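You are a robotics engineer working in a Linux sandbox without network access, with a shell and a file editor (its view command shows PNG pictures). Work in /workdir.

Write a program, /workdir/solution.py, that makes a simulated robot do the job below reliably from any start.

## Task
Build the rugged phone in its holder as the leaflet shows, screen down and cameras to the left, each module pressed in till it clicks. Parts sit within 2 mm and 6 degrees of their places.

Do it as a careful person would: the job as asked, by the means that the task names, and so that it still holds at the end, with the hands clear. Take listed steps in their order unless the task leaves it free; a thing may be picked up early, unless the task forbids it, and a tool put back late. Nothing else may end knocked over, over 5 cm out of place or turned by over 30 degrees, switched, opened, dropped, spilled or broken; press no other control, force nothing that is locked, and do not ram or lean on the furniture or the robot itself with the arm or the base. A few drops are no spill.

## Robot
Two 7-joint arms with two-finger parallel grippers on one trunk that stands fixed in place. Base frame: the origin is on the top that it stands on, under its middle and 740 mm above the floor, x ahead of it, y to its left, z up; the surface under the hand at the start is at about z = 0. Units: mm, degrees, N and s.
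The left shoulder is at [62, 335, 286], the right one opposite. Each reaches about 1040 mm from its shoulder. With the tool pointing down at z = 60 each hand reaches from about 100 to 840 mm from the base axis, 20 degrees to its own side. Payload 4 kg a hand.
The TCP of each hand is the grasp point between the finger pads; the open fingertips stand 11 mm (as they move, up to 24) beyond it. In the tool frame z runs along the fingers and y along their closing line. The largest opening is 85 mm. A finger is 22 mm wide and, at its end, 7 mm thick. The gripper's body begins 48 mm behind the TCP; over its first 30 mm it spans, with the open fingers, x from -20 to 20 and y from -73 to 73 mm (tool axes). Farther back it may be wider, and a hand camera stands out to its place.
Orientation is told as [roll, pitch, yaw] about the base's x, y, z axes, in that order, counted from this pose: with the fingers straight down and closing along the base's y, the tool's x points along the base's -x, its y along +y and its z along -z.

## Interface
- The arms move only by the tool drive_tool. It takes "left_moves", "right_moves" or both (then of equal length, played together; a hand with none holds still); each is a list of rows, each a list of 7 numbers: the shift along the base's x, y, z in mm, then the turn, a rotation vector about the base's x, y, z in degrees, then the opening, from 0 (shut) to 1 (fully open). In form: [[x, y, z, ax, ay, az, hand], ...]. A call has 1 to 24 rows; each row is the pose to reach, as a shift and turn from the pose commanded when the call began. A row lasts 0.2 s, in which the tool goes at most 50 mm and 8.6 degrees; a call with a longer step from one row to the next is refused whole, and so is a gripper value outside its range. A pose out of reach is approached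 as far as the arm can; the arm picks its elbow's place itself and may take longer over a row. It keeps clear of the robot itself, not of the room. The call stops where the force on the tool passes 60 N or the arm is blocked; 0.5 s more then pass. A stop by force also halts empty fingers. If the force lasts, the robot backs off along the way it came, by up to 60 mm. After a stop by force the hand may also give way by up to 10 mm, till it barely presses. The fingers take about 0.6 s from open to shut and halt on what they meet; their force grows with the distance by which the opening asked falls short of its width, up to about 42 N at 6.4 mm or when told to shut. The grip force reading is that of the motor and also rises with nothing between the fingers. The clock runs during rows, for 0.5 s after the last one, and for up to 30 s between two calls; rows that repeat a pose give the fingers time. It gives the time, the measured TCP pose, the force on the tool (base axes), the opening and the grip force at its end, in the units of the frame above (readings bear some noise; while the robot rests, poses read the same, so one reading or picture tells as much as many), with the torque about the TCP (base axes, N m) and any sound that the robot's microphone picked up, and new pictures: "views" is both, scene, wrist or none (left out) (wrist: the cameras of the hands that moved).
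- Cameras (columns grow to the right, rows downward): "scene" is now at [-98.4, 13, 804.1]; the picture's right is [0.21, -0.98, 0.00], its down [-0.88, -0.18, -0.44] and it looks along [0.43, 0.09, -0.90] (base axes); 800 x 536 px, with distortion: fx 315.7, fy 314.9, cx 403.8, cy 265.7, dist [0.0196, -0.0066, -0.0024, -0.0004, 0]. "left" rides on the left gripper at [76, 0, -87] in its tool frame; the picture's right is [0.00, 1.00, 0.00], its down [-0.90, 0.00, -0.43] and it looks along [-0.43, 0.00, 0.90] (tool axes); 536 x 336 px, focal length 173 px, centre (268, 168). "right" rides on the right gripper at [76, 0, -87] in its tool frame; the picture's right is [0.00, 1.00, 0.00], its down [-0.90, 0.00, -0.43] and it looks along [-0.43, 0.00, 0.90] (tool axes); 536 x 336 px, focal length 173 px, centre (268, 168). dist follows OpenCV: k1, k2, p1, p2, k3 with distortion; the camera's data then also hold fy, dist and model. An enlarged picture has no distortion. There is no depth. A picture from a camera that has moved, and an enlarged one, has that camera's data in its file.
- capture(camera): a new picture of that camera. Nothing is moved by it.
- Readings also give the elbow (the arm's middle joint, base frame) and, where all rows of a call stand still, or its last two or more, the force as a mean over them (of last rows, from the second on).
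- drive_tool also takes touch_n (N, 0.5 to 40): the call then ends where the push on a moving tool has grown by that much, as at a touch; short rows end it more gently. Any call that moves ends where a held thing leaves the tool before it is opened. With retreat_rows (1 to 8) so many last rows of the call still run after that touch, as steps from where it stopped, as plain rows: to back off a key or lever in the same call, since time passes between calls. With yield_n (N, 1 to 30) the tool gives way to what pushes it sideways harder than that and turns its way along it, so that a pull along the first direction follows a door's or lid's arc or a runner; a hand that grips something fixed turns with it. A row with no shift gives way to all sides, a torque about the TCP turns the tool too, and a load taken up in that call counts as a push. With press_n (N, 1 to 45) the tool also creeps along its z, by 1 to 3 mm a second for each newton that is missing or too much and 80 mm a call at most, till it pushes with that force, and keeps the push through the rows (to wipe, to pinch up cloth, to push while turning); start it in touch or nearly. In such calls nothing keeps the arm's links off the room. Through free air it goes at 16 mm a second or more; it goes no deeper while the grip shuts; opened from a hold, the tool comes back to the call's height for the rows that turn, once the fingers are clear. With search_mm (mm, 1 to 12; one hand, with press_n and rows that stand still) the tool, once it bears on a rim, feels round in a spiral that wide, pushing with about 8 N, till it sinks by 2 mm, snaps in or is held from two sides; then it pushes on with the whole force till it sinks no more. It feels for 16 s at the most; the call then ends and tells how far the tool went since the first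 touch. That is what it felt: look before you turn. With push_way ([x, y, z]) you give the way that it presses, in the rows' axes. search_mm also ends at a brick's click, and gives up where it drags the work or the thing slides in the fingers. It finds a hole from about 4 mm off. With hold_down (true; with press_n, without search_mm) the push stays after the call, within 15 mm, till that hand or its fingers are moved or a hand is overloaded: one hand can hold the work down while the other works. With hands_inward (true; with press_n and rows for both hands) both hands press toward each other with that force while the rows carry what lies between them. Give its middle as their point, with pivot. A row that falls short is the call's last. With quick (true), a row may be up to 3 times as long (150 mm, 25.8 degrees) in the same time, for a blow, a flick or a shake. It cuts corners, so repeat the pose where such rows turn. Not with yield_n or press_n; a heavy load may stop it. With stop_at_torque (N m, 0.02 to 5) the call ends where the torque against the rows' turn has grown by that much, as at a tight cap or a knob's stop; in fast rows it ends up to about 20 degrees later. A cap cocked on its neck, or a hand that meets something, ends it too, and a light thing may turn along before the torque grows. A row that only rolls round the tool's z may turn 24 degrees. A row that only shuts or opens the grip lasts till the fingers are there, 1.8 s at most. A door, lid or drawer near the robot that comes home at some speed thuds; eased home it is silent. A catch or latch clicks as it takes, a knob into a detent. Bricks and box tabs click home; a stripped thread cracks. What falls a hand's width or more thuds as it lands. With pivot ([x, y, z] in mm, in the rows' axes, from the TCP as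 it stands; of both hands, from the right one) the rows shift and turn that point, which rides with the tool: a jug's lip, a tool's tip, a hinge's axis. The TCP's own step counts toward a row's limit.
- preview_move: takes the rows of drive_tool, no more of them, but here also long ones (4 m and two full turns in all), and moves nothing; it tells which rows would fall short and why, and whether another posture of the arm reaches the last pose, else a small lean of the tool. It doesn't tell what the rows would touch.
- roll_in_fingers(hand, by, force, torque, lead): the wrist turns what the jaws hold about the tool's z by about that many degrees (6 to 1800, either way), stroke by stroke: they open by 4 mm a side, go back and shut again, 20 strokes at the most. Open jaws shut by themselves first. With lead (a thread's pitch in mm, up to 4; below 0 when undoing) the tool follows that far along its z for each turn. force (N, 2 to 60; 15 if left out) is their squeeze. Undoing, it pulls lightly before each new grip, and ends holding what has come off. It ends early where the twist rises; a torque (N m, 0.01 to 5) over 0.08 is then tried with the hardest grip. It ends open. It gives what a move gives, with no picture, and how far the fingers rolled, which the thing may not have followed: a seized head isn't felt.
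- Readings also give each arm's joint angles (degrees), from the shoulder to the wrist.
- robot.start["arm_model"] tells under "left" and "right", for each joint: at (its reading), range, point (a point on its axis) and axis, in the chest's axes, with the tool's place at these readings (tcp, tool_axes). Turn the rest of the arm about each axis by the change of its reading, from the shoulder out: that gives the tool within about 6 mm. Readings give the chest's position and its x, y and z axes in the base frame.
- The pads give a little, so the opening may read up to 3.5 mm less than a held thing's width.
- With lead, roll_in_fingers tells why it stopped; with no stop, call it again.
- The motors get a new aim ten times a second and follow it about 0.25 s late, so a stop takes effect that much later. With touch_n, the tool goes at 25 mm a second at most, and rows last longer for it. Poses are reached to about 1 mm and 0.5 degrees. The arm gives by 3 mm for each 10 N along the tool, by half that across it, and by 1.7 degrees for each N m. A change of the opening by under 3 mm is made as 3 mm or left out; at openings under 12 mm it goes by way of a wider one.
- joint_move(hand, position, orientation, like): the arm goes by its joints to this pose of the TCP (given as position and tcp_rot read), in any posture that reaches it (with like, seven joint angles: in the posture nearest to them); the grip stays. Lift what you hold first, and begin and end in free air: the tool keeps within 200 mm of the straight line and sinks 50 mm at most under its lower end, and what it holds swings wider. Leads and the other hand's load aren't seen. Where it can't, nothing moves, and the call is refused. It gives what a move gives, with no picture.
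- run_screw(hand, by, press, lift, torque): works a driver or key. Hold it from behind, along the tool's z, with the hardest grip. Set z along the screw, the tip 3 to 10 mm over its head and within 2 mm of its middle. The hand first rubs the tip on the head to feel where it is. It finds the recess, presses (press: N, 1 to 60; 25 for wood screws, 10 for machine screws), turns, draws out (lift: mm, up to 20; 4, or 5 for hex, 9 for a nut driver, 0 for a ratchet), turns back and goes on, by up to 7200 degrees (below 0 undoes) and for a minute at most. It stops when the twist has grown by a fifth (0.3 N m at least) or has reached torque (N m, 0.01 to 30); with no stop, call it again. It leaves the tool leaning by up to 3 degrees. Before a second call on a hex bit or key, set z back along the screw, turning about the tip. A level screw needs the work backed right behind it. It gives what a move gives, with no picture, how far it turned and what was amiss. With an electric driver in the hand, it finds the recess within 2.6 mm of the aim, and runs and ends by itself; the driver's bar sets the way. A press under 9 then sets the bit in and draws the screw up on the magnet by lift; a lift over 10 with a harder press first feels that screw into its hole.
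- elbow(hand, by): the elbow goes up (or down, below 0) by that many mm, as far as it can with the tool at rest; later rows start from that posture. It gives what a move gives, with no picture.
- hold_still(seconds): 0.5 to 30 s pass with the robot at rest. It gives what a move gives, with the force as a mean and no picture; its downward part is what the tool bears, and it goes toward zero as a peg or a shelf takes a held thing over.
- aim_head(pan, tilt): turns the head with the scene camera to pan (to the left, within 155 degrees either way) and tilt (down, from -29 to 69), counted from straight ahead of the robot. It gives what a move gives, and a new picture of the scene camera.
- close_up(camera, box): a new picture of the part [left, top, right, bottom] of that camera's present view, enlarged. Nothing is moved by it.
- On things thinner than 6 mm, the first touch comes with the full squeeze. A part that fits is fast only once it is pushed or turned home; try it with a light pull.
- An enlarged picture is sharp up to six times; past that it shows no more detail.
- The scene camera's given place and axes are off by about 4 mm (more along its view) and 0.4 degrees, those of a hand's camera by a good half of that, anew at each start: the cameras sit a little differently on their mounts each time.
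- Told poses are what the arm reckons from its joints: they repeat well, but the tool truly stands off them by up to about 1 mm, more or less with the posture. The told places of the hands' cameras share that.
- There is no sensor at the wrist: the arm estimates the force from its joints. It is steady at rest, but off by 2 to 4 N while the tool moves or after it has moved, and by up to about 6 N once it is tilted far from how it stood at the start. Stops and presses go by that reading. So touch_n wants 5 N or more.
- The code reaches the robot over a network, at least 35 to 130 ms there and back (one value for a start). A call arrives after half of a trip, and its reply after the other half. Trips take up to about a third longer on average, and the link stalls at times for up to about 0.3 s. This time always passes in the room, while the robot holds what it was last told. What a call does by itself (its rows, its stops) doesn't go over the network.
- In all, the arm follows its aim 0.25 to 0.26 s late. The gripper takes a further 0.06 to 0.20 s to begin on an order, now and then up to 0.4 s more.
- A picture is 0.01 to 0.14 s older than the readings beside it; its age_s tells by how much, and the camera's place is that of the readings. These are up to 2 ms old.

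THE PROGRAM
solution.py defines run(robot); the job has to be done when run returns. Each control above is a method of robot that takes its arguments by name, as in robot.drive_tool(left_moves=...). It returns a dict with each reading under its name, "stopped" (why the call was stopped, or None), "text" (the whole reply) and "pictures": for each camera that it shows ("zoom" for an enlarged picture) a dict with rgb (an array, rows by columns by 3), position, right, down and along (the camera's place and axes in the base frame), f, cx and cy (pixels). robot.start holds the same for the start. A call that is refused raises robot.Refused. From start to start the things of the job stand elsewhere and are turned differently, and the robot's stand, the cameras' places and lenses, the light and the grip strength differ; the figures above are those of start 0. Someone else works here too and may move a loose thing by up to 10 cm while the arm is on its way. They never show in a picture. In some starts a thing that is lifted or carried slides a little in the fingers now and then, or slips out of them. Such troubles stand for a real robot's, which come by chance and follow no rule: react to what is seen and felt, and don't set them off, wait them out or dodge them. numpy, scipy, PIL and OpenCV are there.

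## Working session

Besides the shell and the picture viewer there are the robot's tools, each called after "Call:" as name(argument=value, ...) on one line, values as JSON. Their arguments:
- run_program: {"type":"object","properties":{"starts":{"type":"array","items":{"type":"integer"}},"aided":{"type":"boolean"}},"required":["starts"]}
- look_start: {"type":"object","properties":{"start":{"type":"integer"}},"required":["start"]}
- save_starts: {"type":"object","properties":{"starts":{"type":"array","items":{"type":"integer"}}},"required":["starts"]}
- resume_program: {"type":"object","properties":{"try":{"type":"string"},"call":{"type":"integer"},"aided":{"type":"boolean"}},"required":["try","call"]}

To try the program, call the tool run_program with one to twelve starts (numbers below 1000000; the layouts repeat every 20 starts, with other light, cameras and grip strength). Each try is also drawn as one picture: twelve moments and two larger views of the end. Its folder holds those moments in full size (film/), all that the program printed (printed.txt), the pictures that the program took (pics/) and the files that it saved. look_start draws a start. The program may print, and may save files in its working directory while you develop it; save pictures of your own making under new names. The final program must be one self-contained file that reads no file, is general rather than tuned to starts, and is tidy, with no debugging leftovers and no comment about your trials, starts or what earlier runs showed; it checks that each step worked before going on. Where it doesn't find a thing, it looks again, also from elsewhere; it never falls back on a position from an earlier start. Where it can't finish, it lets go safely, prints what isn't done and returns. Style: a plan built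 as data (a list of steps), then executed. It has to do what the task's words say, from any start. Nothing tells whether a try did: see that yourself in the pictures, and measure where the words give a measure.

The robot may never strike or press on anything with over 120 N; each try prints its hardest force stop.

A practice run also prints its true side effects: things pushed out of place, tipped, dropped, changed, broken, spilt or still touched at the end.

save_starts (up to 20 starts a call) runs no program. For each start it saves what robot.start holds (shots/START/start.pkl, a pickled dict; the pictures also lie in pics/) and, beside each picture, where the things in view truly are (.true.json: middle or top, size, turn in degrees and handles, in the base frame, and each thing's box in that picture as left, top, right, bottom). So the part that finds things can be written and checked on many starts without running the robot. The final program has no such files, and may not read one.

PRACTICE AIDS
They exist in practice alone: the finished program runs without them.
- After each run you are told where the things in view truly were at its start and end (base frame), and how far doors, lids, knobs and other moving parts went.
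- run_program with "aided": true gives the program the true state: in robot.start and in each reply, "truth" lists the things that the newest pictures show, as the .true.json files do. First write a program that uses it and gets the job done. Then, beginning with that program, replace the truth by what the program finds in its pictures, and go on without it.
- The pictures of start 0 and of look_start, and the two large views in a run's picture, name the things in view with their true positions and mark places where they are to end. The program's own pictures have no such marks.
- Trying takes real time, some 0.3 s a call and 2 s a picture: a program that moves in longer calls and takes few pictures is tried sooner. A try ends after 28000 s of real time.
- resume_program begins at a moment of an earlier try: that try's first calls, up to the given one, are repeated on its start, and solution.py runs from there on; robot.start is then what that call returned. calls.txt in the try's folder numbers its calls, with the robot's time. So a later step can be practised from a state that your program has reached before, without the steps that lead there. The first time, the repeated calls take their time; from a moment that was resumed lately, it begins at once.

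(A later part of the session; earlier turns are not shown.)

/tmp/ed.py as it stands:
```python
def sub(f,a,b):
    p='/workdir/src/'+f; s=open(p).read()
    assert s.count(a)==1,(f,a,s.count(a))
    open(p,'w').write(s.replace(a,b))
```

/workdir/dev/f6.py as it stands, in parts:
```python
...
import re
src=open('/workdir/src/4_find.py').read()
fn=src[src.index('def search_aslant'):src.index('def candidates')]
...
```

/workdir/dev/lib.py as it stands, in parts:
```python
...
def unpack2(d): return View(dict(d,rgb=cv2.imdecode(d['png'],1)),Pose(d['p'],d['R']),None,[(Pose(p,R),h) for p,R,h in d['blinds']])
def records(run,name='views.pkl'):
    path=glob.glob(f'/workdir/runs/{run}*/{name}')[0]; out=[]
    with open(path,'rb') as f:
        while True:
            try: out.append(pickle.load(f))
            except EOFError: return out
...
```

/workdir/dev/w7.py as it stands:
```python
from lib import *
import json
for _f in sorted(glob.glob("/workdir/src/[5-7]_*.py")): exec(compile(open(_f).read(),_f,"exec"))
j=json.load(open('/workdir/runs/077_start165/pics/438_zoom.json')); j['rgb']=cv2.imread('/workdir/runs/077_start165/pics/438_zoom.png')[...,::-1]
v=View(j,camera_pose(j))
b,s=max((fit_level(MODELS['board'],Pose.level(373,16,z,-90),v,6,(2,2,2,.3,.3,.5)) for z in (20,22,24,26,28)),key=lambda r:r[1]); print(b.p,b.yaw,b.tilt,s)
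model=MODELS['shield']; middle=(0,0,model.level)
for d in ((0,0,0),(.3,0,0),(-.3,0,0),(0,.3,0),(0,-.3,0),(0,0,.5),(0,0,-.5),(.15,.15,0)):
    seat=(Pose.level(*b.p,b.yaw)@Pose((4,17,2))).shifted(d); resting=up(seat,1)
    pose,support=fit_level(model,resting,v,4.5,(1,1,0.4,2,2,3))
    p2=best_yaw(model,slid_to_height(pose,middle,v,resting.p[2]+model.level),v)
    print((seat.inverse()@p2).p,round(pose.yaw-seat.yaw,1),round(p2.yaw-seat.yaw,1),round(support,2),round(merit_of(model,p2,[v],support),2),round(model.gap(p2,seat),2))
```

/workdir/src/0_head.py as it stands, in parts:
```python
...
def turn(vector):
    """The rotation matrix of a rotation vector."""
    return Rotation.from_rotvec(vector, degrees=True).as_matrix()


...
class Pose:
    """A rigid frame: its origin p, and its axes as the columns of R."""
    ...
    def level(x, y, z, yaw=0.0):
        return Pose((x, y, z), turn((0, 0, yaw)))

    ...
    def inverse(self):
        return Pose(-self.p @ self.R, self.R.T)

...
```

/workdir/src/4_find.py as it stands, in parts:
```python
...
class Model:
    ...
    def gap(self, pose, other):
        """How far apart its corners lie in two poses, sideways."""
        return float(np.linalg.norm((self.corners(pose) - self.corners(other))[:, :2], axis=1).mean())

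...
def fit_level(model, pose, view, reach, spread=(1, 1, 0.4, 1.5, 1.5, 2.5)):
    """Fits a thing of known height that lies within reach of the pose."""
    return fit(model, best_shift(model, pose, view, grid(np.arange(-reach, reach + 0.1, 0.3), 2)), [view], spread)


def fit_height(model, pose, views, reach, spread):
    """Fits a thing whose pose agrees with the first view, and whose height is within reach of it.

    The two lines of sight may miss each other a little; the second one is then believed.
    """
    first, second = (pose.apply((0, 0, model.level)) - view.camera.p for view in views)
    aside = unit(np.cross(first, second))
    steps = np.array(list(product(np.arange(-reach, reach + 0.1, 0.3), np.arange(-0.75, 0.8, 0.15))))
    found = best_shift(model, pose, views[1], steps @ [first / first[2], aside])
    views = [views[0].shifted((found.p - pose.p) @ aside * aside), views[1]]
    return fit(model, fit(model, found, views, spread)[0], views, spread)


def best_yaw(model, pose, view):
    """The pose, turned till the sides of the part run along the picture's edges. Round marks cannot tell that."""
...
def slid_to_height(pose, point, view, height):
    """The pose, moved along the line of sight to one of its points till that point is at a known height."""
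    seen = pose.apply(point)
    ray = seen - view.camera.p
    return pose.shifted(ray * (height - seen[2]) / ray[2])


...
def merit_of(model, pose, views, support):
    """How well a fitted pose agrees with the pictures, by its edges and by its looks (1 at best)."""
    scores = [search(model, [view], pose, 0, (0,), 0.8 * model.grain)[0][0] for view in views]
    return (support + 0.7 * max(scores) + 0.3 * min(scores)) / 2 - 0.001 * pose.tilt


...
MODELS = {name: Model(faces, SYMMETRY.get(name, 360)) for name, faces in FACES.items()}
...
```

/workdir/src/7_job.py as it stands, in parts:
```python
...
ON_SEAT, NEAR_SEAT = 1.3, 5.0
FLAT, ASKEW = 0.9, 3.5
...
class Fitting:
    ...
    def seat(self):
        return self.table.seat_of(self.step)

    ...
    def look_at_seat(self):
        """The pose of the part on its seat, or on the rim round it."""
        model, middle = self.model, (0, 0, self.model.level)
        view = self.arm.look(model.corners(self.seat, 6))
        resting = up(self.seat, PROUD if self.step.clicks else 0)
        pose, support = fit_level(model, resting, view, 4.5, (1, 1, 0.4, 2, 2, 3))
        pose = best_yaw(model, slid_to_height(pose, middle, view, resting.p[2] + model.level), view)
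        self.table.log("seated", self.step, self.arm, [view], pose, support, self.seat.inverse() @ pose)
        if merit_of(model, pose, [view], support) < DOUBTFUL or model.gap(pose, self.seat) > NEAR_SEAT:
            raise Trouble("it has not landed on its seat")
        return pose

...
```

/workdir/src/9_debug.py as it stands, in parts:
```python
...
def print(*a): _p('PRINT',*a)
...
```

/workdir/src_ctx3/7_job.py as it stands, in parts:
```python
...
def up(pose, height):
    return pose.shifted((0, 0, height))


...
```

```bash
cd /workdir/dev && python - <<'E'
from ed import sub
sub('4_find.py','''def fit_height(model, pose, views, reach, spread):''','''def fit_askew(model, pose, view, reach):
    """Fits a thing of known height that lies within reach of the pose, and may be a little turned."""
    fits = {yaw: fit_level(model, pose @ Pose.level(0, 0, 0, yaw), view, reach, (1, 1, 0.4, 2, 2, 3))
            for yaw in np.linspace(-1, 1, 5) * min(12, model.symmetry / 2, 180 / model.radius)}
    return fits[max(fits, key=lambda yaw: fits[yaw][1] - 0.005 * abs(yaw))]


def fit_height(model, pose, views, reach, spread):''')
sub('7_job.py','fit_level(model, resting, view, 4.5, (1, 1, 0.4, 2, 2, 3))','fit_askew(model, resting, view, 4.5)')
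E
sed -i 's/fit_level(model,resting,v,4.5,(1,1,0.4,2,2,3))/fit_askew(model,resting,v,4.5)/' w7.py; python w7.py
cat > w9.py <<'E'
from lib import *
import re,time
for _f in sorted(glob.glob("/workdir/src/[5-7]_*.py")): exec(compile(open(_f).read(),_f,"exec"))
n=0;T=0
for f in sorted(glob.glob('/workdir/runs/0*/views.pkl'))[int(sys.argv[1])::2]:
    run=f.split('/')[3]
    if run[:3] not in ('048','051','055','061','065','071','073'): continue
    R=[r for r in records(run) if r['tag']=='seated']
    L=[m for m in (re.match(r'(\d+) (\w+) seated \w .* s=(\S+) \[(.*) \| (.*)\]',l) for l in open(f.replace('views.pkl','log.txt'))) if m]
    for r,m in zip(R,L):
        old=Pose(list(map(float,m[4].split())),turn(list(map(float,m[5].split()))))
        s=Pose(r['p'],r['R'])@old.inverse(); seat=Pose.level(*s.p,s.yaw); model=MODELS[r['part']]; v=unpack2(r['views'][0])
        resting=up(seat,r['part']!='frame'); t=time.time()
        pose,support=fit_askew(model,resting,v,4.5); T+=time.time()-t; n+=1
        pose=best_yaw(model,slid_to_height(pose,(0,0,model.level),v,resting.p[2]+model.level),v); new=seat.inverse()@pose
        ok=lambda d: max(model.gap(d,Pose())/ON_SEAT,abs(d.yaw)/ASKEW)<1
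        if model.gap(new,old)>0.5 or ok(new)!=ok(old) or support<0.66:
            print(run,m[1],r['part'],'old',old.p[:2],'%.1f s%.2f'%(old.yaw,r['support']),ok(old),'new',new.p[:2],'%.1f s%.2f m%.2f'%(new.yaw,support,merit_of(model,pose,[v],support)),ok(new),flush=True)
print(n,T/n)
E
(OMP_NUM_THREADS=1 timeout 560 python w9.py 0 > w9a.txt 2>&1 & OMP_NUM_THREADS=1 timeout 560 python w9.py 1 > w9b.txt 2>&1; wait); cat w9a.txt w9b.txt
```

```text
[372.36  15.55  24.87] -90.31697538304064 0.14554788325045817 0.7697368421052632
[ 0.21 -0.07  1.  ] -7.8 -7.8 1.0 0.94 1.26
[ 0.21 -0.37  1.  ] -7.8 -7.8 1.0 0.94 1.28
[0.21 0.23 1.  ] -7.8 -7.8 1.0 0.94 1.27
[ 0.51 -0.06  1.  ] -7.8 -7.8 1.0 0.94 1.31
[-0.09 -0.07  1.  ] -7.8 -7.8 1.0 0.94 1.25
[ 0.23 -0.56  1.  ] -7.7 -7.7 0.98 0.94 1.3
[0.19 0.43 1.  ] -7.5 -7.5 1.0 0.95 1.25
[ 0.36 -0.22  1.  ] -7.8 -7.8 1.0 0.95 1.28
048_start76 482 charge old [-0.05 -0.31] 1.0 s0.66 True new [-0.05 -0.31] 1.0 s0.65 m0.68 True
048_start82 463 charge old [-0.29  0.33] 0.5 s0.87 True new [0.13 0.34] 2.3 s0.91 m0.79 True
048_start82 829 cell old [-0.01  0.02] -0.9 s0.69 True new [0.   0.08] 1.0 s0.74 m0.67 True
048_start84 217 earpiece old [0.22 0.06] -0.3 s0.80 True new [-0.73  0.06] -0.0 s0.88 m0.76 True
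051_start88 907 cell old [-0.57 -0.09] 0.0 s0.76 True new [-0.59  0.11] 0.7 s0.63 m0.64 True
051_start92 714 small old [ 0.09 -0.26] -3.0 s0.81 True new [ 0.05 -0.15] -3.7 s0.90 m0.87 False
051_start96 550 charge old [-0.5  -0.38] 0.2 s0.62 True new [ 0.21 -0.14] 1.0 s0.68 m0.70 True
055_start102 825 cell old [0.15 0.16] -0.8 s0.65 True new [0.15 0.16] -0.8 s0.65 m0.66 True
055_start106 894 link old [0.52 0.13] 3.5 s1.00 True new [0.52 0.13] 3.5 s1.00 m0.88 False
061_start119 859 cell old [-0.03 -0.15] -0.5 s0.78 True new [-0.03 -0.15] 0.4 s0.78 m0.69 True
061_start123 861 cell old [ 0.47 -0.17] 1.1 s0.63 True new [ 0.47 -0.17] 1.1 s0.63 m0.63 True
065_start125 514 charge old [-3.3   1.24] 0.2 s0.39 False new [-1.87  3.97] 21.2 s0.42 m0.54 False
065_start131 814 cell old [ 0.66 -0.03] -0.2 s0.78 True new [0.66 0.23] -1.6 s0.77 m0.70 True
071_start138 533 charge old [1.35 0.43] -0.8 s0.51 False new [ 0.19 -0.11] -6.9 s0.94 m0.79 False
071_start146 681 small old [0.08 0.23] 3.8 s0.79 False new [0.06 0.13] 3.1 s0.85 m0.84 True
073_start149 228 earpiece old [ 2.5  -3.75] 33.4 s0.35 False new [ 2.5  -3.78] 33.2 s0.35 m0.29 False
798 0.13006355111162765
048_start83 480 charge old [ 0.57 -0.13] 0.4 s0.61 True new [-0.45 -0.2 ] -2.2 s0.66 m0.68 True
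051_start93 474 charge old [ 0.03 -0.19] -2.8 s0.71 True new [-0.25 -0.17] -3.9 s0.88 m0.76 False
051_start99 885 cell old [ 0.07 -0.22] -0.7 s0.67 True new [ 0.07 -0.22] -0.7 s0.66 m0.66 True
055_start101 719 small old [-0.14  0.54] -3.4 s0.87 True new [-0.16  0.54] -4.5 s0.87 m0.86 False
055_start101 1051 coil old [ 0.04 -0.49] 3.8 s0.94 False new [ 0.04 -0.49] 3.4 s0.93 m0.91 True
055_start107 231 earpiece old [-0.28 -1.09] -0.3 s0.74 True new [-0.32  0.  ] 0.0 s0.98 m0.94 True
055_start107 847 cell old [ 0.61 -0.12] 0.1 s0.65 True new [ 0.61 -0.12] 0.1 s0.65 m0.68 True
065_start130 849 cell old [-0.25  0.26] -0.6 s0.81 True new [-0.26  0.15] 0.3 s0.83 m0.74 True
065_start132 1013 coil old [-0.34 -4.44] 0.5 s0.30 False new [-0.35 -4.43] 0.8 s0.31 m0.18 False
065_start134 466 charge old [-2.18  2.22] -0.5 s0.42 False new [-2.18  2.22] -0.5 s0.42 m0.33 False
071_start137 216 earpiece old [ 0.13 -0.03] 1.0 s0.83 True new [-0.79 -0.06] 0.3 s0.86 m0.79 True
071_start141 1022 link old [-0.75  1.94] 11.3 s0.36 False new [0.02 1.61] 14.5 s0.86 m0.85 False
744 0.13188704656016442
```

```bash
cd /workdir && cat final.py && python final.py && python -c "import solution; print('ok')" && wc solution.py && diff solution.py solution_077.py
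```

```text
"""Builds the debug-free solution.py from src."""
import ast, glob, re
text = "".join(open(f).read() for f in sorted(glob.glob("/workdir/src/[0-8]_*.py")))
tree = ast.parse(text); drop = set()
for node in ast.walk(tree):
    if isinstance(node, ast.Expr) and isinstance(node.value, ast.Call) and getattr(node.value.func, "attr", "") == "log":
        drop |= set(range(node.lineno, node.end_lineno + 1))
    if isinstance(node, ast.FunctionDef) and node.name == "log":
        drop |= set(range(node.lineno - 1, node.end_lineno + 1))
out = "".join(l for i, l in enumerate(text.splitlines(True), 1) if i not in drop).rstrip() + "\n"
ast.parse(out)
open("/workdir/solution.py", "w").write(out)
print(len(out.splitlines()), "lines; longest", max(map(len, out.splitlines())), "; log left:", len(re.findall(r"\.log\(", out)))
1980 lines; longest 120 ; log left: 0
ok
 1980 11926 99702 solution.py
694,700d693
< def fit_askew(model, pose, view, reach):
<     """Fits a thing of known height that lies within reach of the pose, and may be a little turned."""
<     fits = {yaw: fit_level(model, pose @ Pose.level(0, 0, 0, yaw), view, reach, (1, 1, 0.4, 2, 2, 3))
<             for yaw in np.linspace(-1, 1, 5) * min(12, model.symmetry / 2, 180 / model.radius)}
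<     return fits[max(fits, key=lambda yaw: fits[yaw][1] - 0.005 * abs(yaw))]
< 
< 
1916c1909
<         pose, support = fit_askew(model, resting, view, 4.5)
---
>         pose, support = fit_level(model, resting, view, 4.5, (1, 1, 0.4, 2, 2, 3))
```

Call:
run_program(starts=[172,173,174,175,176,177,178,179,180,181,182,183])

```text
start 172: the program ran to its end; ended at 1357 s after 908 calls; force stops 0; side effects: none; picture: runs/078_start172/film.png
truly, at the start (base frame, mm): screen frame middle [184.0, 129.0, 16.0], turned -117.0 degrees; earpiece middle [298.0, 488.0, 16.0], turned -80.0 degrees; antenna block middle [373.0, 457.0, 16.0], turned -79.0 degrees; main board middle [240.0, -42.0, 16.0], turned -87.0 degrees; charge board middle [357.0, 507.0, 16.0], turned -68.0 degrees; loudspeaker middle [286.0, 321.0, 16.0], turned -71.0 degrees; copper shield middle [388.0, 408.0, 15.0], turned -74.0 degrees; card module middle [270.0, 370.0, 15.0], turned -67.0 degrees; large camera middle [314.0, 439.0, 17.0], turned -74.0 degrees; medium camera middle [239.0, 469.0, 16.0], turned -80.0 degrees; phone cell middle [156.0, -46.0, 17.0], turned -88.0 degrees; charging coil middle [156.0, -122.0, 14.0], turned -85.0 degrees; red power link middle [331.0, 383.0, 17.0], turned -73.0 degrees; orange bridge ribbon middle [237.0, -146.0, 17.0], turned -89.0 degrees; green back cover middle [416.0, 126.0, 7.0], turned -92.0 degrees; camera window middle [173.0, -183.0, 15.0], turned -83.0 degrees
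truly, at the end (base frame, mm): screen frame middle [323.0, 130.0, 23.0], turned -90.0 degrees; earpiece middle [323.0, 197.0, 27.0], turned -90.0 degrees; main board middle [323.0, 165.0, 27.0], turned -90.0 degrees; charge board middle [336.0, 71.0, 27.0], turned -87.0 degrees; loudspeaker middle [310.0, 71.0, 27.0], turned -90.0 degrees; copper shield middle [340.0, 161.0, 28.0], turned -89.0 degrees; card module middle [306.0, 161.0, 28.0], turned -90.0 degrees; large camera middle [306.0, 180.0, 29.0], turned -89.0 degrees; medium camera middle [323.0, 181.0, 29.0], turned -89.0 degrees; red power link middle [309.0, 140.0, 29.0], turned -90.0 degrees; green back cover middle [323.0, 130.0, 31.0], turned -90.0 degrees; camera window middle [323.0, 181.0, 38.0], turned -90.0 degrees; fingerprint reader middle [323.0, 154.0, 38.0], turned -69.0 degrees; orange finger grip middle [323.0, 102.0, 38.0], turned -90.0 degrees
earpiece: the left arm did not finish a move: stopped in row 8 (left hand): the held thing left the tool; the commanded pose is now the measured one

start 173: the program ran to its end; ended at 1254 s after 870 calls; force stops 0; side effects: none; picture: runs/078_start173/film.png
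truly, at the start (base frame, mm): screen frame middle [236.0, -35.0, 16.0], turned -80.0 degrees; earpiece middle [269.0, 315.0, 16.0], turned -73.0 degrees; antenna block middle [347.0, 292.0, 16.0], turned -73.0 degrees; main board middle [328.0, -262.0, 16.0], turned -127.0 degrees; charge board middle [326.0, 340.0, 16.0], turned -62.0 degrees; loudspeaker middle [276.0, 147.0, 16.0], turned -64.0 degrees; copper shield middle [368.0, 245.0, 15.0], turned -68.0 degrees; card module middle [255.0, 194.0, 15.0], turned -61.0 degrees; large camera middle [291.0, 267.0, 17.0], turned -67.0 degrees; medium camera middle [213.0, 289.0, 16.0], turned -73.0 degrees; small camera middle [390.0, 198.0, 16.0], turned -66.0 degrees; phone cell middle [262.0, -211.0, 17.0], turned -129.0 degrees; charging coil middle [212.0, -268.0, 14.0], turned -126.0 degrees; red power link middle [314.0, 214.0, 17.0], turned -66.0 degrees; orange bridge ribbon middle [258.0, -339.0, 17.0], turned -130.0 degrees; green back cover middle [467.0, -46.0, 7.0], turned -80.0 degrees
truly, at the end (base frame, mm): screen frame middle [373.0, -20.0, 23.0], turned -90.0 degrees; antenna block middle [391.0, 48.0, 27.0], turned -90.0 degrees; main board middle [373.0, 16.0, 27.0], turned -90.0 degrees; charge board middle [386.0, -78.0, 27.0], turned -90.0 degrees; copper shield middle [390.0, 12.0, 28.0], turned -91.0 degrees; small camera middle [389.0, 31.0, 29.0], turned -94.0 degrees; green back cover middle [373.0, -20.0, 31.0], turned -90.0 degrees; camera window middle [373.0, 31.0, 38.0], turned -90.0 degrees; fingerprint reader middle [373.0, 4.0, 38.0], turned -77.0 degrees; orange finger grip middle [373.0, -48.0, 38.0], turned -90.0 degrees

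start 174: the program ran to its end; ended at 1374 s after 961 calls; force stops 0; side effects: none; picture: runs/078_start174/film.png
truly, at the start (base frame, mm): screen frame middle [218.0, 171.0, 16.0], turned -53.0 degrees; earpiece middle [314.0, 475.0, 16.0], turned -128.0 degrees; antenna block middle [341.0, 399.0, 16.0], turned -127.0 degrees; main board middle [302.0, -51.0, 16.0], turned -115.0 degrees; charge board middle [368.0, 444.0, 16.0], turned -116.0 degrees; loudspeaker middle [182.0, 372.0, 16.0], turned -119.0 degrees; copper shield middle [315.0, 354.0, 15.0], turned -122.0 degrees; card module middle [208.0, 417.0, 15.0], turned -115.0 degrees; large camera middle [288.0, 431.0, 17.0], turned -122.0 degrees; medium camera middle [261.0, 507.0, 16.0], turned -128.0 degrees; small camera middle [289.0, 309.0, 16.0], turned -120.0 degrees; phone cell middle [226.0, -14.0, 17.0], turned -117.0 degrees; charging coil middle [189.0, -81.0, 14.0], turned -114.0 degrees; red power link middle [258.0, 380.0, 17.0], turned -121.0 degrees; orange bridge ribbon middle [249.0, -141.0, 17.0], turned -118.0 degrees; green back cover middle [476.0, 227.0, 7.0], turned -95.0 degrees
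truly, at the end (base frame, mm): screen frame middle [373.0, 180.0, 23.0], turned -90.0 degrees; main board middle [373.0, 216.0, 27.0], turned -90.0 degrees; charge board middle [386.0, 122.0, 27.0], turned -90.0 degrees; loudspeaker middle [360.0, 122.0, 27.0], turned -90.0 degrees; copper shield middle [390.0, 211.0, 28.0], turned -90.0 degrees; card module middle [356.0, 212.0, 28.0], turned -88.0 degrees; large camera middle [356.0, 231.0, 29.0], turned -89.0 degrees; medium camera middle [373.0, 231.0, 29.0], turned -89.0 degrees; phone cell middle [373.0, 162.0, 28.0], turned -90.0 degrees; red power link middle [359.0, 191.0, 29.0], turned -90.0 degrees; green back cover middle [373.0, 180.0, 31.0], turned -90.0 degrees; camera window middle [373.0, 231.0, 38.0], turned -89.0 degrees; fingerprint reader middle [373.0, 204.0, 38.0], turned -131.0 degrees; orange finger grip middle [373.0, 152.0, 38.0], turned -90.0 degrees
card module: it does not go into its seat
bridge ribbon: the left arm did not finish a move: stopped in row 18 (left hand): the held thing left the tool; the commanded pose is now the measured one
camera window: the phone does not look as it should

start 175: the program ran to its end; ended at 1315 s after 918 calls; force stops 0; side effects: none; picture: runs/078_start175/film.png
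truly, at the start (base frame, mm): screen frame middle [256.0, 85.0, 16.0], turned -94.0 degrees; vibration coin motor middle [360.0, 270.0, 15.0], turned -99.0 degrees; earpiece middle [425.0, 318.0, 16.0], turned -101.0 degrees; antenna block middle [483.0, 261.0, 16.0], turned -101.0 degrees; main board middle [400.0, -192.0, 16.0], turned -117.0 degrees; charge board middle [487.0, 313.0, 16.0], turned -90.0 degrees; loudspeaker middle [352.0, 167.0, 16.0], turned -93.0 degrees; copper shield middle [480.0, 209.0, 15.0], turned -96.0 degrees; card module middle [356.0, 218.0, 15.0], turned -89.0 degrees; large camera middle [422.0, 266.0, 17.0], turned -95.0 degrees; medium camera middle [364.0, 322.0, 16.0], turned -102.0 degrees; small camera middle [476.0, 158.0, 16.0], turned -94.0 degrees; phone cell middle [326.0, -153.0, 17.0], turned -118.0 degrees; charging coil middle [287.0, -219.0, 14.0], turned -115.0 degrees; red power link middle [417.0, 208.0, 17.0], turned -95.0 degrees; orange bridge ribbon middle [345.0, -281.0, 17.0], turned -119.0 degrees
truly, at the end (base frame, mm): screen frame middle [373.0, 30.0, 23.0], turned -90.0 degrees; vibration coin motor middle [355.0, 97.0, 26.0], turned -99.0 degrees; earpiece middle [373.0, 97.0, 27.0], turned -90.0 degrees; antenna block middle [391.0, 97.0, 27.0], turned -90.0 degrees; main board middle [373.0, 65.0, 27.0], turned -90.0 degrees; charge board middle [386.0, -29.0, 27.0], turned -92.0 degrees; loudspeaker middle [360.0, -29.0, 27.0], turned -90.0 degrees; copper shield middle [390.0, 61.0, 28.0], turned -90.0 degrees; card module middle [356.0, 61.0, 28.0], turned -90.0 degrees; large camera middle [356.0, 80.0, 29.0], turned -89.0 degrees; medium camera middle [373.0, 81.0, 29.0], turned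 -89.0 degrees; small camera middle [389.0, 81.0, 29.0], turned -89.0 degrees; phone cell middle [373.0, 12.0, 28.0], turned -90.0 degrees; red power link middle [359.0, 40.0, 29.0], turned -90.0 degrees; green back cover middle [373.0, 30.0, 31.0], turned -90.0 degrees; camera window middle [373.0, 81.0, 38.0], turned -90.0 degrees
finger grip: the right arm did not finish a move: stopped in row 20 (right hand): the held thing left the tool; the commanded pose is now the measured one

start 176: the program ran to its end; ended at 1297 s after 873 calls; force stops 0; side effects: none; picture: runs/078_start176/film.png
truly, at the start (base frame, mm): screen frame middle [206.0, 9.0, 16.0], turned -91.0 degrees; vibration coin motor middle [350.0, 377.0, 15.0], turned -133.0 degrees; earpiece middle [430.0, 379.0, 16.0], turned -135.0 degrees; antenna block middle [447.0, 300.0, 16.0], turned -135.0 degrees; main board middle [403.0, -193.0, 16.0], turned -109.0 degrees; charge board middle [479.0, 341.0, 16.0], turned -124.0 degrees; loudspeaker middle [285.0, 295.0, 16.0], turned -127.0 degrees; copper shield middle [415.0, 259.0, 15.0], turned -130.0 degrees; card module middle [317.0, 336.0, 15.0], turned -123.0 degrees; large camera middle [398.0, 338.0, 17.0], turned -129.0 degrees; medium camera middle [382.0, 418.0, 16.0], turned -136.0 degrees; small camera middle [383.0, 218.0, 16.0], turned -128.0 degrees; phone cell middle [324.0, -165.0, 17.0], turned -110.0 degrees; charging coil middle [294.0, -235.0, 14.0], turned -107.0 degrees; red power link middle [363.0, 293.0, 17.0], turned -128.0 degrees; orange bridge ribbon middle [361.0, -288.0, 17.0], turned -111.0 degrees
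truly, at the end (base frame, mm): screen frame middle [373.0, 30.0, 23.0], turned -90.0 degrees; vibration coin motor middle [355.0, 97.0, 26.0], turned -131.0 degrees; earpiece middle [373.0, 97.0, 27.0], turned -90.0 degrees; main board middle [373.0, 65.0, 27.0], turned -90.0 degrees; charge board middle [386.0, -29.0, 27.0], turned -88.0 degrees; loudspeaker middle [360.0, -29.0, 27.0], turned -90.0 degrees; copper shield middle [390.0, 61.0, 28.0], turned -90.0 degrees; card module middle [356.0, 61.0, 28.0], turned -90.0 degrees; large camera middle [356.0, 81.0, 29.0], turned -89.0 degrees; medium camera middle [373.0, 81.0, 29.0], turned -180.0 degrees; phone cell middle [373.0, 12.0, 28.0], turned -90.0 degrees; charging coil middle [363.0, 6.0, 32.0], turned -89.0 degrees; red power link middle [359.0, 40.0, 29.0], turned -91.0 degrees; orange bridge ribbon middle [385.0, 11.0, 29.0], turned -90.0 degrees; green back cover middle [373.0, 30.0, 31.0], turned -90.0 degrees; camera window middle [373.0, 81.0, 38.0], turned -90.0 degrees

start 177: the program ran to its end; ended at 1262 s after 884 calls; force stops 0; side effects: none; picture: runs/078_start177/film.png
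truly, at the start (base frame, mm): screen frame middle [205.0, 151.0, 16.0], turned -83.0 degrees; vibration coin motor middle [206.0, 412.0, 15.0], turned -111.0 degrees; earpiece middle [280.0, 445.0, 16.0], turned -113.0 degrees; antenna block middle [325.0, 378.0, 16.0], turned -113.0 degrees; main board middle [303.0, -48.0, 16.0], turned -98.0 degrees; charge board middle [339.0, 428.0, 16.0], turned -102.0 degrees; loudspeaker middle [177.0, 312.0, 16.0], turned -105.0 degrees; copper shield middle [310.0, 328.0, 15.0], turned -108.0 degrees; card module middle [191.0, 362.0, 15.0], turned -101.0 degrees; large camera middle [265.0, 395.0, 17.0], turned -107.0 degrees; medium camera middle [220.0, 462.0, 16.0], turned -113.0 degrees; small camera middle [296.0, 278.0, 16.0], turned -106.0 degrees; phone cell middle [220.0, -34.0, 17.0], turned -100.0 degrees; charging coil middle [204.0, -109.0, 14.0], turned -97.0 degrees; red power link middle [249.0, 339.0, 17.0], turned -106.0 degrees; orange bridge ribbon middle [279.0, -149.0, 17.0], turned -101.0 degrees
truly, at the end (base frame, mm): screen frame middle [373.0, 130.0, 23.0], turned -90.0 degrees; vibration coin motor middle [355.0, 198.0, 26.0], turned -105.0 degrees; earpiece middle [373.0, 198.0, 27.0], turned -89.0 degrees; main board middle [373.0, 166.0, 27.0], turned -90.0 degrees; charge board middle [386.0, 72.0, 27.0], turned -88.0 degrees; copper shield middle [390.0, 162.0, 28.0], turned -90.0 degrees; large camera middle [356.0, 181.0, 29.0], turned -89.0 degrees; medium camera middle [373.0, 181.0, 29.0], turned -89.0 degrees; small camera middle [389.0, 181.0, 29.0], turned -94.0 degrees; phone cell middle [373.0, 112.0, 28.0], turned -90.0 degrees; red power link middle [359.0, 141.0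, 29.0], turned -90.0 degrees; green back cover middle [373.0, 130.0, 31.0], turned -90.0 degrees; camera window middle [373.0, 181.0, 38.0], turned -90.0 degrees; fingerprint reader middle [373.0, 154.0, 38.0], turned -112.0 degrees; orange finger grip middle [373.0, 102.0, 38.0], turned -90.0 degrees

start 178: the program ran to its end; ended at 1342 s after 921 calls; force stops 0; side effects: none; picture: runs/078_start178/film.png
truly, at the start (base frame, mm): screen frame middle [212.0, 207.0, 16.0], turned -76.0 degrees; earpiece middle [289.0, 502.0, 16.0], turned -111.0 degrees; antenna block middle [337.0, 437.0, 16.0], turned -111.0 degrees; main board middle [416.0, 31.0, 16.0], turned -91.0 degrees; charge board middle [350.0, 487.0, 16.0], turned -100.0 degrees; loudspeaker middle [192.0, 366.0, 16.0], turned -102.0 degrees; copper shield middle [325.0, 386.0, 15.0], turned -106.0 degrees; card module middle [204.0, 416.0, 15.0], turned -98.0 degrees; large camera middle [277.0, 452.0, 17.0], turned -105.0 degrees; medium camera middle [229.0, 517.0, 16.0], turned -111.0 degrees; small camera middle [312.0, 336.0, 16.0], turned -104.0 degrees; phone cell middle [333.0, 33.0, 17.0], turned -92.0 degrees; charging coil middle [327.0, -43.0, 14.0], turned -89.0 degrees; red power link middle [263.0, 395.0, 17.0], turned -104.0 degrees; orange bridge ribbon middle [406.0, -72.0, 17.0], turned -93.0 degrees; green back cover middle [483.0, 275.0, 7.0], turned -81.0 degrees
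truly, at the end (base frame, mm): screen frame middle [373.0, 180.0, 23.0], turned -90.0 degrees; earpiece middle [373.0, 248.0, 27.0], turned -89.0 degrees; antenna block middle [391.0, 248.0, 27.0], turned -90.0 degrees; charge board middle [386.0, 122.0, 27.0], turned -89.0 degrees; copper shield middle [390.0, 212.0, 28.0], turned -90.0 degrees; large camera middle [356.0, 231.0, 29.0], turned -90.0 degrees; medium camera middle [373.0, 231.0, 29.0], turned -90.0 degrees; small camera middle [389.0, 231.0, 29.0], turned -90.0 degrees; red power link middle [359.0, 191.0, 29.0], turned -90.0 degrees; green back cover middle [373.0, 180.0, 31.0], turned -90.0 degrees; camera window middle [373.0, 231.0, 38.0], turned -90.0 degrees; fingerprint reader middle [373.0, 204.0, 38.0], turned -101.0 degrees; orange finger grip middle [373.0, 152.0, 38.0], turned -90.0 degrees
small camera: it cannot be made out between the fingers

start 179: the program ran to its end; ended at 1268 s after 882 calls; force stops 0; side effects: none; picture: runs/078_start179/film.png
truly, at the start (base frame, mm): screen frame middle [234.0, 30.0, 16.0], turned -84.0 degrees; vibration coin motor middle [246.0, 290.0, 15.0], turned -89.0 degrees; earpiece middle [302.0, 348.0, 16.0], turned -91.0 degrees; antenna block middle [369.0, 303.0, 16.0], turned -91.0 degrees; main board middle [272.0, -240.0, 16.0], turned -60.0 degrees; charge board middle [363.0, 355.0, 16.0], turned -80.0 degrees; loudspeaker middle [256.0, 186.0, 16.0], turned -83.0 degrees; copper shield middle [374.0, 251.0, 15.0], turned -86.0 degrees; card module middle [251.0, 238.0, 15.0], turned -79.0 degrees; large camera middle [307.0, 296.0, 17.0], turned -85.0 degrees; medium camera middle [240.0, 342.0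, 16.0], turned -91.0 degrees; phone cell middle [199.0, -281.0, 17.0], turned -61.0 degrees; charging coil middle [233.0, -349.0, 14.0], turned -58.0 degrees; red power link middle [313.0, 239.0, 17.0], turned -84.0 degrees; orange bridge ribbon middle [316.0, -334.0, 17.0], turned -62.0 degrees; green back cover middle [485.0, -42.0, 7.0], turned -97.0 degrees
truly, at the end (base frame, mm): screen frame middle [373.0, -20.0, 23.0], turned -90.0 degrees; vibration coin motor middle [355.0, 48.0, 26.0], turned -100.0 degrees; earpiece middle [373.0, 48.0, 27.0], turned -90.0 degrees; antenna block middle [391.0, 48.0, 27.0], turned -89.0 degrees; main board middle [373.0, 16.0, 27.0], turned -90.0 degrees; charge board middle [386.0, -78.0, 27.0], turned -92.0 degrees; loudspeaker middle [360.0, -78.0, 27.0], turned -90.0 degrees; copper shield middle [390.0, 12.0, 28.0], turned -90.0 degrees; card module middle [356.0, 12.0, 28.0], turned -90.0 degrees; large camera middle [356.0, 31.0, 29.0], turned -89.0 degrees; medium camera middle [373.0, 31.0, 29.0], turned -90.0 degrees; red power link middle [359.0, -9.0, 29.0], turned -90.0 degrees; orange bridge ribbon middle [386.0, -38.0, 29.0], turned -90.0 degrees; green back cover middle [373.0, -20.0, 31.0], turned -90.0 degrees; camera window middle [373.0, 31.0, 38.0], turned -90.0 degrees; fingerprint reader middle [373.0, 4.0, 38.0], turned -101.0 degrees

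start 180: the program ran to its end; ended at 1278 s after 885 calls; force stops 0; side effects: none; picture: runs/078_start180/film.png
truly, at the start (base frame, mm): screen frame middle [247.0, -41.0, 16.0], turned -91.0 degrees; earpiece middle [254.0, 281.0, 16.0], turned -111.0 degrees; main board middle [304.0, -188.0, 16.0], turned -88.0 degrees; charge board middle [314.0, 267.0, 16.0], turned -99.0 degrees; loudspeaker middle [157.0, 144.0, 16.0], turned -102.0 degrees; copper shield middle [290.0, 165.0, 15.0], turned -106.0 degrees; card module middle [169.0, 195.0, 15.0], turned -98.0 degrees; large camera middle [241.0, 231.0, 17.0], turned -105.0 degrees; medium camera middle [193.0, 296.0, 16.0], turned -111.0 degrees; small camera middle [277.0, 115.0, 16.0], turned -103.0 degrees; phone cell middle [220.0, -189.0, 17.0], turned -90.0 degrees; charging coil middle [218.0, -265.0, 14.0], turned -87.0 degrees; red power link middle [228.0, 174.0, 17.0], turned -104.0 degrees; orange bridge ribbon middle [298.0, -292.0, 17.0], turned -91.0 degrees; green back cover middle [460.0, -107.0, 7.0], turned -91.0 degrees; camera window middle [233.0, -327.0, 15.0], turned -85.0 degrees
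truly, at the end (base frame, mm): screen frame middle [373.0, -20.0, 23.0], turned -90.0 degrees; green back cover middle [373.0, -20.0, 31.0], turned -90.0 degrees; camera window middle [373.0, 31.0, 38.0], turned -90.0 degrees; fingerprint reader middle [373.0, 4.0, 38.0], turned -108.0 degrees; orange finger grip middle [373.0, -48.0, 38.0], turned -90.0 degrees

start 181: the program ran to its end; ended at 1236 s after 869 calls; force stops 0; side effects: none; picture: runs/078_start181/film.png
truly, at the start (base frame, mm): screen frame middle [240.0, 130.0, 16.0], turned -67.0 degrees; earpiece middle [274.0, 520.0, 16.0], turned -108.0 degrees; antenna block middle [324.0, 457.0, 16.0], turned -108.0 degrees; main board middle [349.0, -25.0, 16.0], turned -95.0 degrees; charge board middle [334.0, 508.0, 16.0], turned -97.0 degrees; loudspeaker middle [183.0, 379.0, 16.0], turned -100.0 degrees; copper shield middle [314.0, 406.0, 15.0], turned -103.0 degrees; large camera middle [264.0, 469.0, 17.0], turned -102.0 degrees; small camera middle [304.0, 355.0, 16.0], turned -101.0 degrees; phone cell middle [265.0, -17.0, 17.0], turned -96.0 degrees; charging coil middle [254.0, -92.0, 14.0], turned -93.0 degrees; red power link middle [252.0, 412.0, 17.0], turned -102.0 degrees; orange bridge ribbon middle [331.0, -128.0, 17.0], turned -97.0 degrees; green back cover middle [464.0, 255.0, 7.0], turned -73.0 degrees; camera window middle [262.0, -155.0, 15.0], turned -91.0 degrees; fingerprint reader middle [243.0, 367.0, 15.0], turned -107.0 degrees
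truly, at the end (base frame, mm): screen frame middle [373.0, 180.0, 23.0], turned -90.0 degrees; earpiece middle [373.0, 248.0, 27.0], turned -90.0 degrees; antenna block middle [391.0, 248.0, 27.0], turned -90.0 degrees; main board middle [373.0, 216.0, 27.0], turned -90.0 degrees; charge board middle [386.0, 122.0, 27.0], turned -88.0 degrees; copper shield middle [390.0, 212.0, 28.0], turned -90.0 degrees; large camera middle [356.0, 231.0, 29.0], turned -89.0 degrees; small camera middle [389.0, 231.0, 29.0], turned -90.0 degrees; red power link middle [359.0, 191.0, 29.0], turned -90.0 degrees; green back cover middle [373.0, 180.0, 31.0], turned -90.0 degrees; camera window middle [373.0, 231.0, 38.0], turned -90.0 degrees; fingerprint reader middle [373.0, 204.0, 38.0], turned -102.0 degrees; orange finger grip middle [373.0, 152.0, 38.0], turned -90.0 degrees
back cover: it is not where it was seen

start 182: the program ran to its end; ended at 1231 s after 882 calls; force stops 0; side effects: none; picture: runs/078_start182/film.png
truly, at the start (base frame, mm): screen frame middle [247.0, -31.0, 16.0], turned -104.0 degrees; earpiece middle [244.0, 287.0, 16.0], turned -79.0 degrees; main board middle [296.0, -245.0, 16.0], turned -88.0 degrees; charge board middle [303.0, 306.0, 16.0], turned -67.0 degrees; loudspeaker middle [234.0, 119.0, 16.0], turned -70.0 degrees; copper shield middle [336.0, 207.0, 15.0], turned -74.0 degrees; card module middle [218.0, 168.0, 15.0], turned -66.0 degrees; large camera middle [261.0, 237.0, 17.0], turned -73.0 degrees; medium camera middle [185.0, 267.0, 16.0], turned -79.0 degrees; small camera middle [352.0, 158.0, 16.0], turned -71.0 degrees; phone cell middle [212.0, -247.0, 17.0], turned -89.0 degrees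; charging coil middle [210.0, -323.0, 14.0], turned -86.0 degrees; red power link middle [279.0, 182.0, 17.0], turned -72.0 degrees; orange bridge ribbon middle [291.0, -349.0, 17.0], turned -90.0 degrees; green back cover middle [475.0, -76.0, 7.0], turned -108.0 degrees; camera window middle [226.0, -385.0, 15.0], turned -84.0 degrees
truly, at the end (base frame, mm): screen frame middle [373.0, -20.0, 23.0], turned -90.0 degrees; copper shield middle [390.0, 12.0, 28.0], turned -90.0 degrees; small camera middle [389.0, 31.0, 29.0], turned -89.0 degrees; green back cover middle [373.0, -20.0, 31.0], turned -90.0 degrees; camera window middle [373.0, 31.0, 38.0], turned -90.0 degrees; fingerprint reader middle [373.0, 4.0, 38.0], turned -69.0 degrees; orange finger grip middle [373.0, -48.0, 38.0], turned -90.0 degrees

start 183: the program ran to its end; ended at 1221 s after 860 calls; force stops 0; side effects: none; picture: runs/078_start183/film.png
truly, at the start (base frame, mm): screen frame middle [186.0, 244.0, 16.0], turned -81.0 degrees; vibration coin motor middle [309.0, 474.0, 15.0], turned -86.0 degrees; earpiece middle [363.0, 535.0, 16.0], turned -89.0 degrees; main board middle [290.0, -32.0, 16.0], turned -118.0 degrees; charge board middle [424.0, 544.0, 16.0], turned -77.0 degrees; loudspeaker middle [324.0, 371.0, 16.0], turned -80.0 degrees; copper shield middle [439.0, 441.0, 15.0], turned -84.0 degrees; card module middle [317.0, 423.0, 15.0], turned -76.0 degrees; large camera middle [371.0, 483.0, 17.0], turned -83.0 degrees; medium camera middle [302.0, 526.0, 16.0], turned -89.0 degrees; phone cell middle [216.0, 9.0, 17.0], turned -120.0 degrees; charging coil middle [176.0, -55.0, 14.0], turned -117.0 degrees; red power link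 middle [379.0, 426.0, 17.0], turned -82.0 degrees; orange bridge ribbon middle [232.0, -119.0, 17.0], turned -121.0 degrees; green back cover middle [430.0, 211.0, 7.0], turned -96.0 degrees; camera window middle [158.0, -116.0, 15.0], turned -115.0 degrees
truly, at the end (base frame, mm): screen frame middle [323.0, 180.0, 23.0], turned -90.0 degrees; vibration coin motor middle [305.0, 247.0, 26.0], turned -85.0 degrees; earpiece middle [323.0, 247.0, 27.0], turned -89.0 degrees; charge board middle [336.0, 121.0, 27.0], turned -87.0 degrees; loudspeaker middle [310.0, 121.0, 27.0], turned -90.0 degrees; copper shield middle [340.0, 211.0, 28.0], turned -90.0 degrees; card module middle [306.0, 211.0, 28.0], turned -90.0 degrees; large camera middle [306.0, 231.0, 29.0], turned -90.0 degrees; medium camera middle [323.0, 231.0, 29.0], turned -89.0 degrees; red power link middle [309.0, 190.0, 29.0], turned -90.0 degrees; green back cover middle [323.0, 180.0, 31.0], turned -90.0 degrees; camera window middle [323.0, 231.0, 38.0], turned -90.0 degrees; fingerprint reader middle [323.0, 204.0, 38.0], turned -88.0 degrees; orange finger grip middle [323.0, 152.0, 38.0], turned -90.0 degrees
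```

```bash
cd /workdir && for s in 172 173 174 175 176 177 178 179 180 181 182 183; do echo "== $s: $(grep -ci click runs/078_start$s/calls.txt) ; pics $(ls runs/078_start$s/pics/*.png | wc -l)"; cat runs/078_start$s/printed.txt; done; ls runs/078_start176 runs/078_start176/film; tail -5 runs/078_start176/calls.txt | cut -c1-300; ls runs/078_start176/pics | tail -12; cat dev/pm.py
```

```text
== 172: 0 ; pics 168
earpiece: the left arm did not finish a move: stopped in row 8 (left hand): the held thing left the tool; the commanded pose is now the measured one
== 173: 0 ; pics 163
== 174: 0 ; pics 180
card module: it does not go into its seat
bridge ribbon: the left arm did not finish a move: stopped in row 18 (left hand): the held thing left the tool; the commanded pose is now the measured one
camera window: the phone does not look as it should
== 175: 0 ; pics 169
finger grip: the right arm did not finish a move: stopped in row 20 (right hand): the held thing left the tool; the commanded pose is now the measured one
== 176: 0 ; pics 162
== 177: 0 ; pics 161
== 178: 0 ; pics 164
small camera: it cannot be made out between the fingers
== 179: 0 ; pics 160
== 180: 0 ; pics 159
== 181: 0 ; pics 166
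back cover: it is not where it was seen
== 182: 0 ; pics 161
== 183: 0 ; pics 160
runs/078_start176:
calls.txt
film
film.png
pics
printed.txt
solution.py

runs/078_start176/film:
00_0s.png
01_73s.png
02_109s.png
03_163s.png
04_230s.png
05_318s.png
06_442s.png
07_609s.png
08_833s.png
09_978s.png
10_1146s.png
11_1297s.png
869 1289.2 s drive_tool
870 1290.2 s drive_tool
871 1292.0 s drive_tool
872 1293.2 s drive_tool
873 1297.4 s joint_move
890_zoom.json
890_zoom.png
895_zoom.json
895_zoom.png
898_zoom.json
898_zoom.png
909_zoom.json
909_zoom.png
917_zoom.json
917_zoom.png
920_zoom.json
920_zoom.png
import sys, cv2, numpy as np, glob
d=glob.glob(f"/workdir/runs/{sys.argv[1]}*")[0]; S=int(sys.argv[2]); ims=[]
for n in sys.argv[3:]:
    im=cv2.imread(glob.glob(f"{d}/pics/{int(n):03d}_*.png")[0]); k=S/max(im.shape[:2])
    im=cv2.resize(im,None,fx=k,fy=k,interpolation=cv2.INTER_AREA); c=np.zeros((S,S,3),np.uint8); c[:im.shape[0],:im.shape[1]]=im[:S,:S]
    cv2.putText(c,n,(4,18),0,0.6,(0,255,255),2); ims.append((c,im.shape[0]))
h=max(i[1] for i in ims); ims=[i[0][:h] for i in ims]
W=max(1,1500//S)
while len(ims)%W: ims.append(np.zeros_like(ims[0]))
cv2.imwrite("/workdir/pics/a.png",np.vstack([np.hstack(ims[i:i+W]) for i in range(0,len(ims),W)]))
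```

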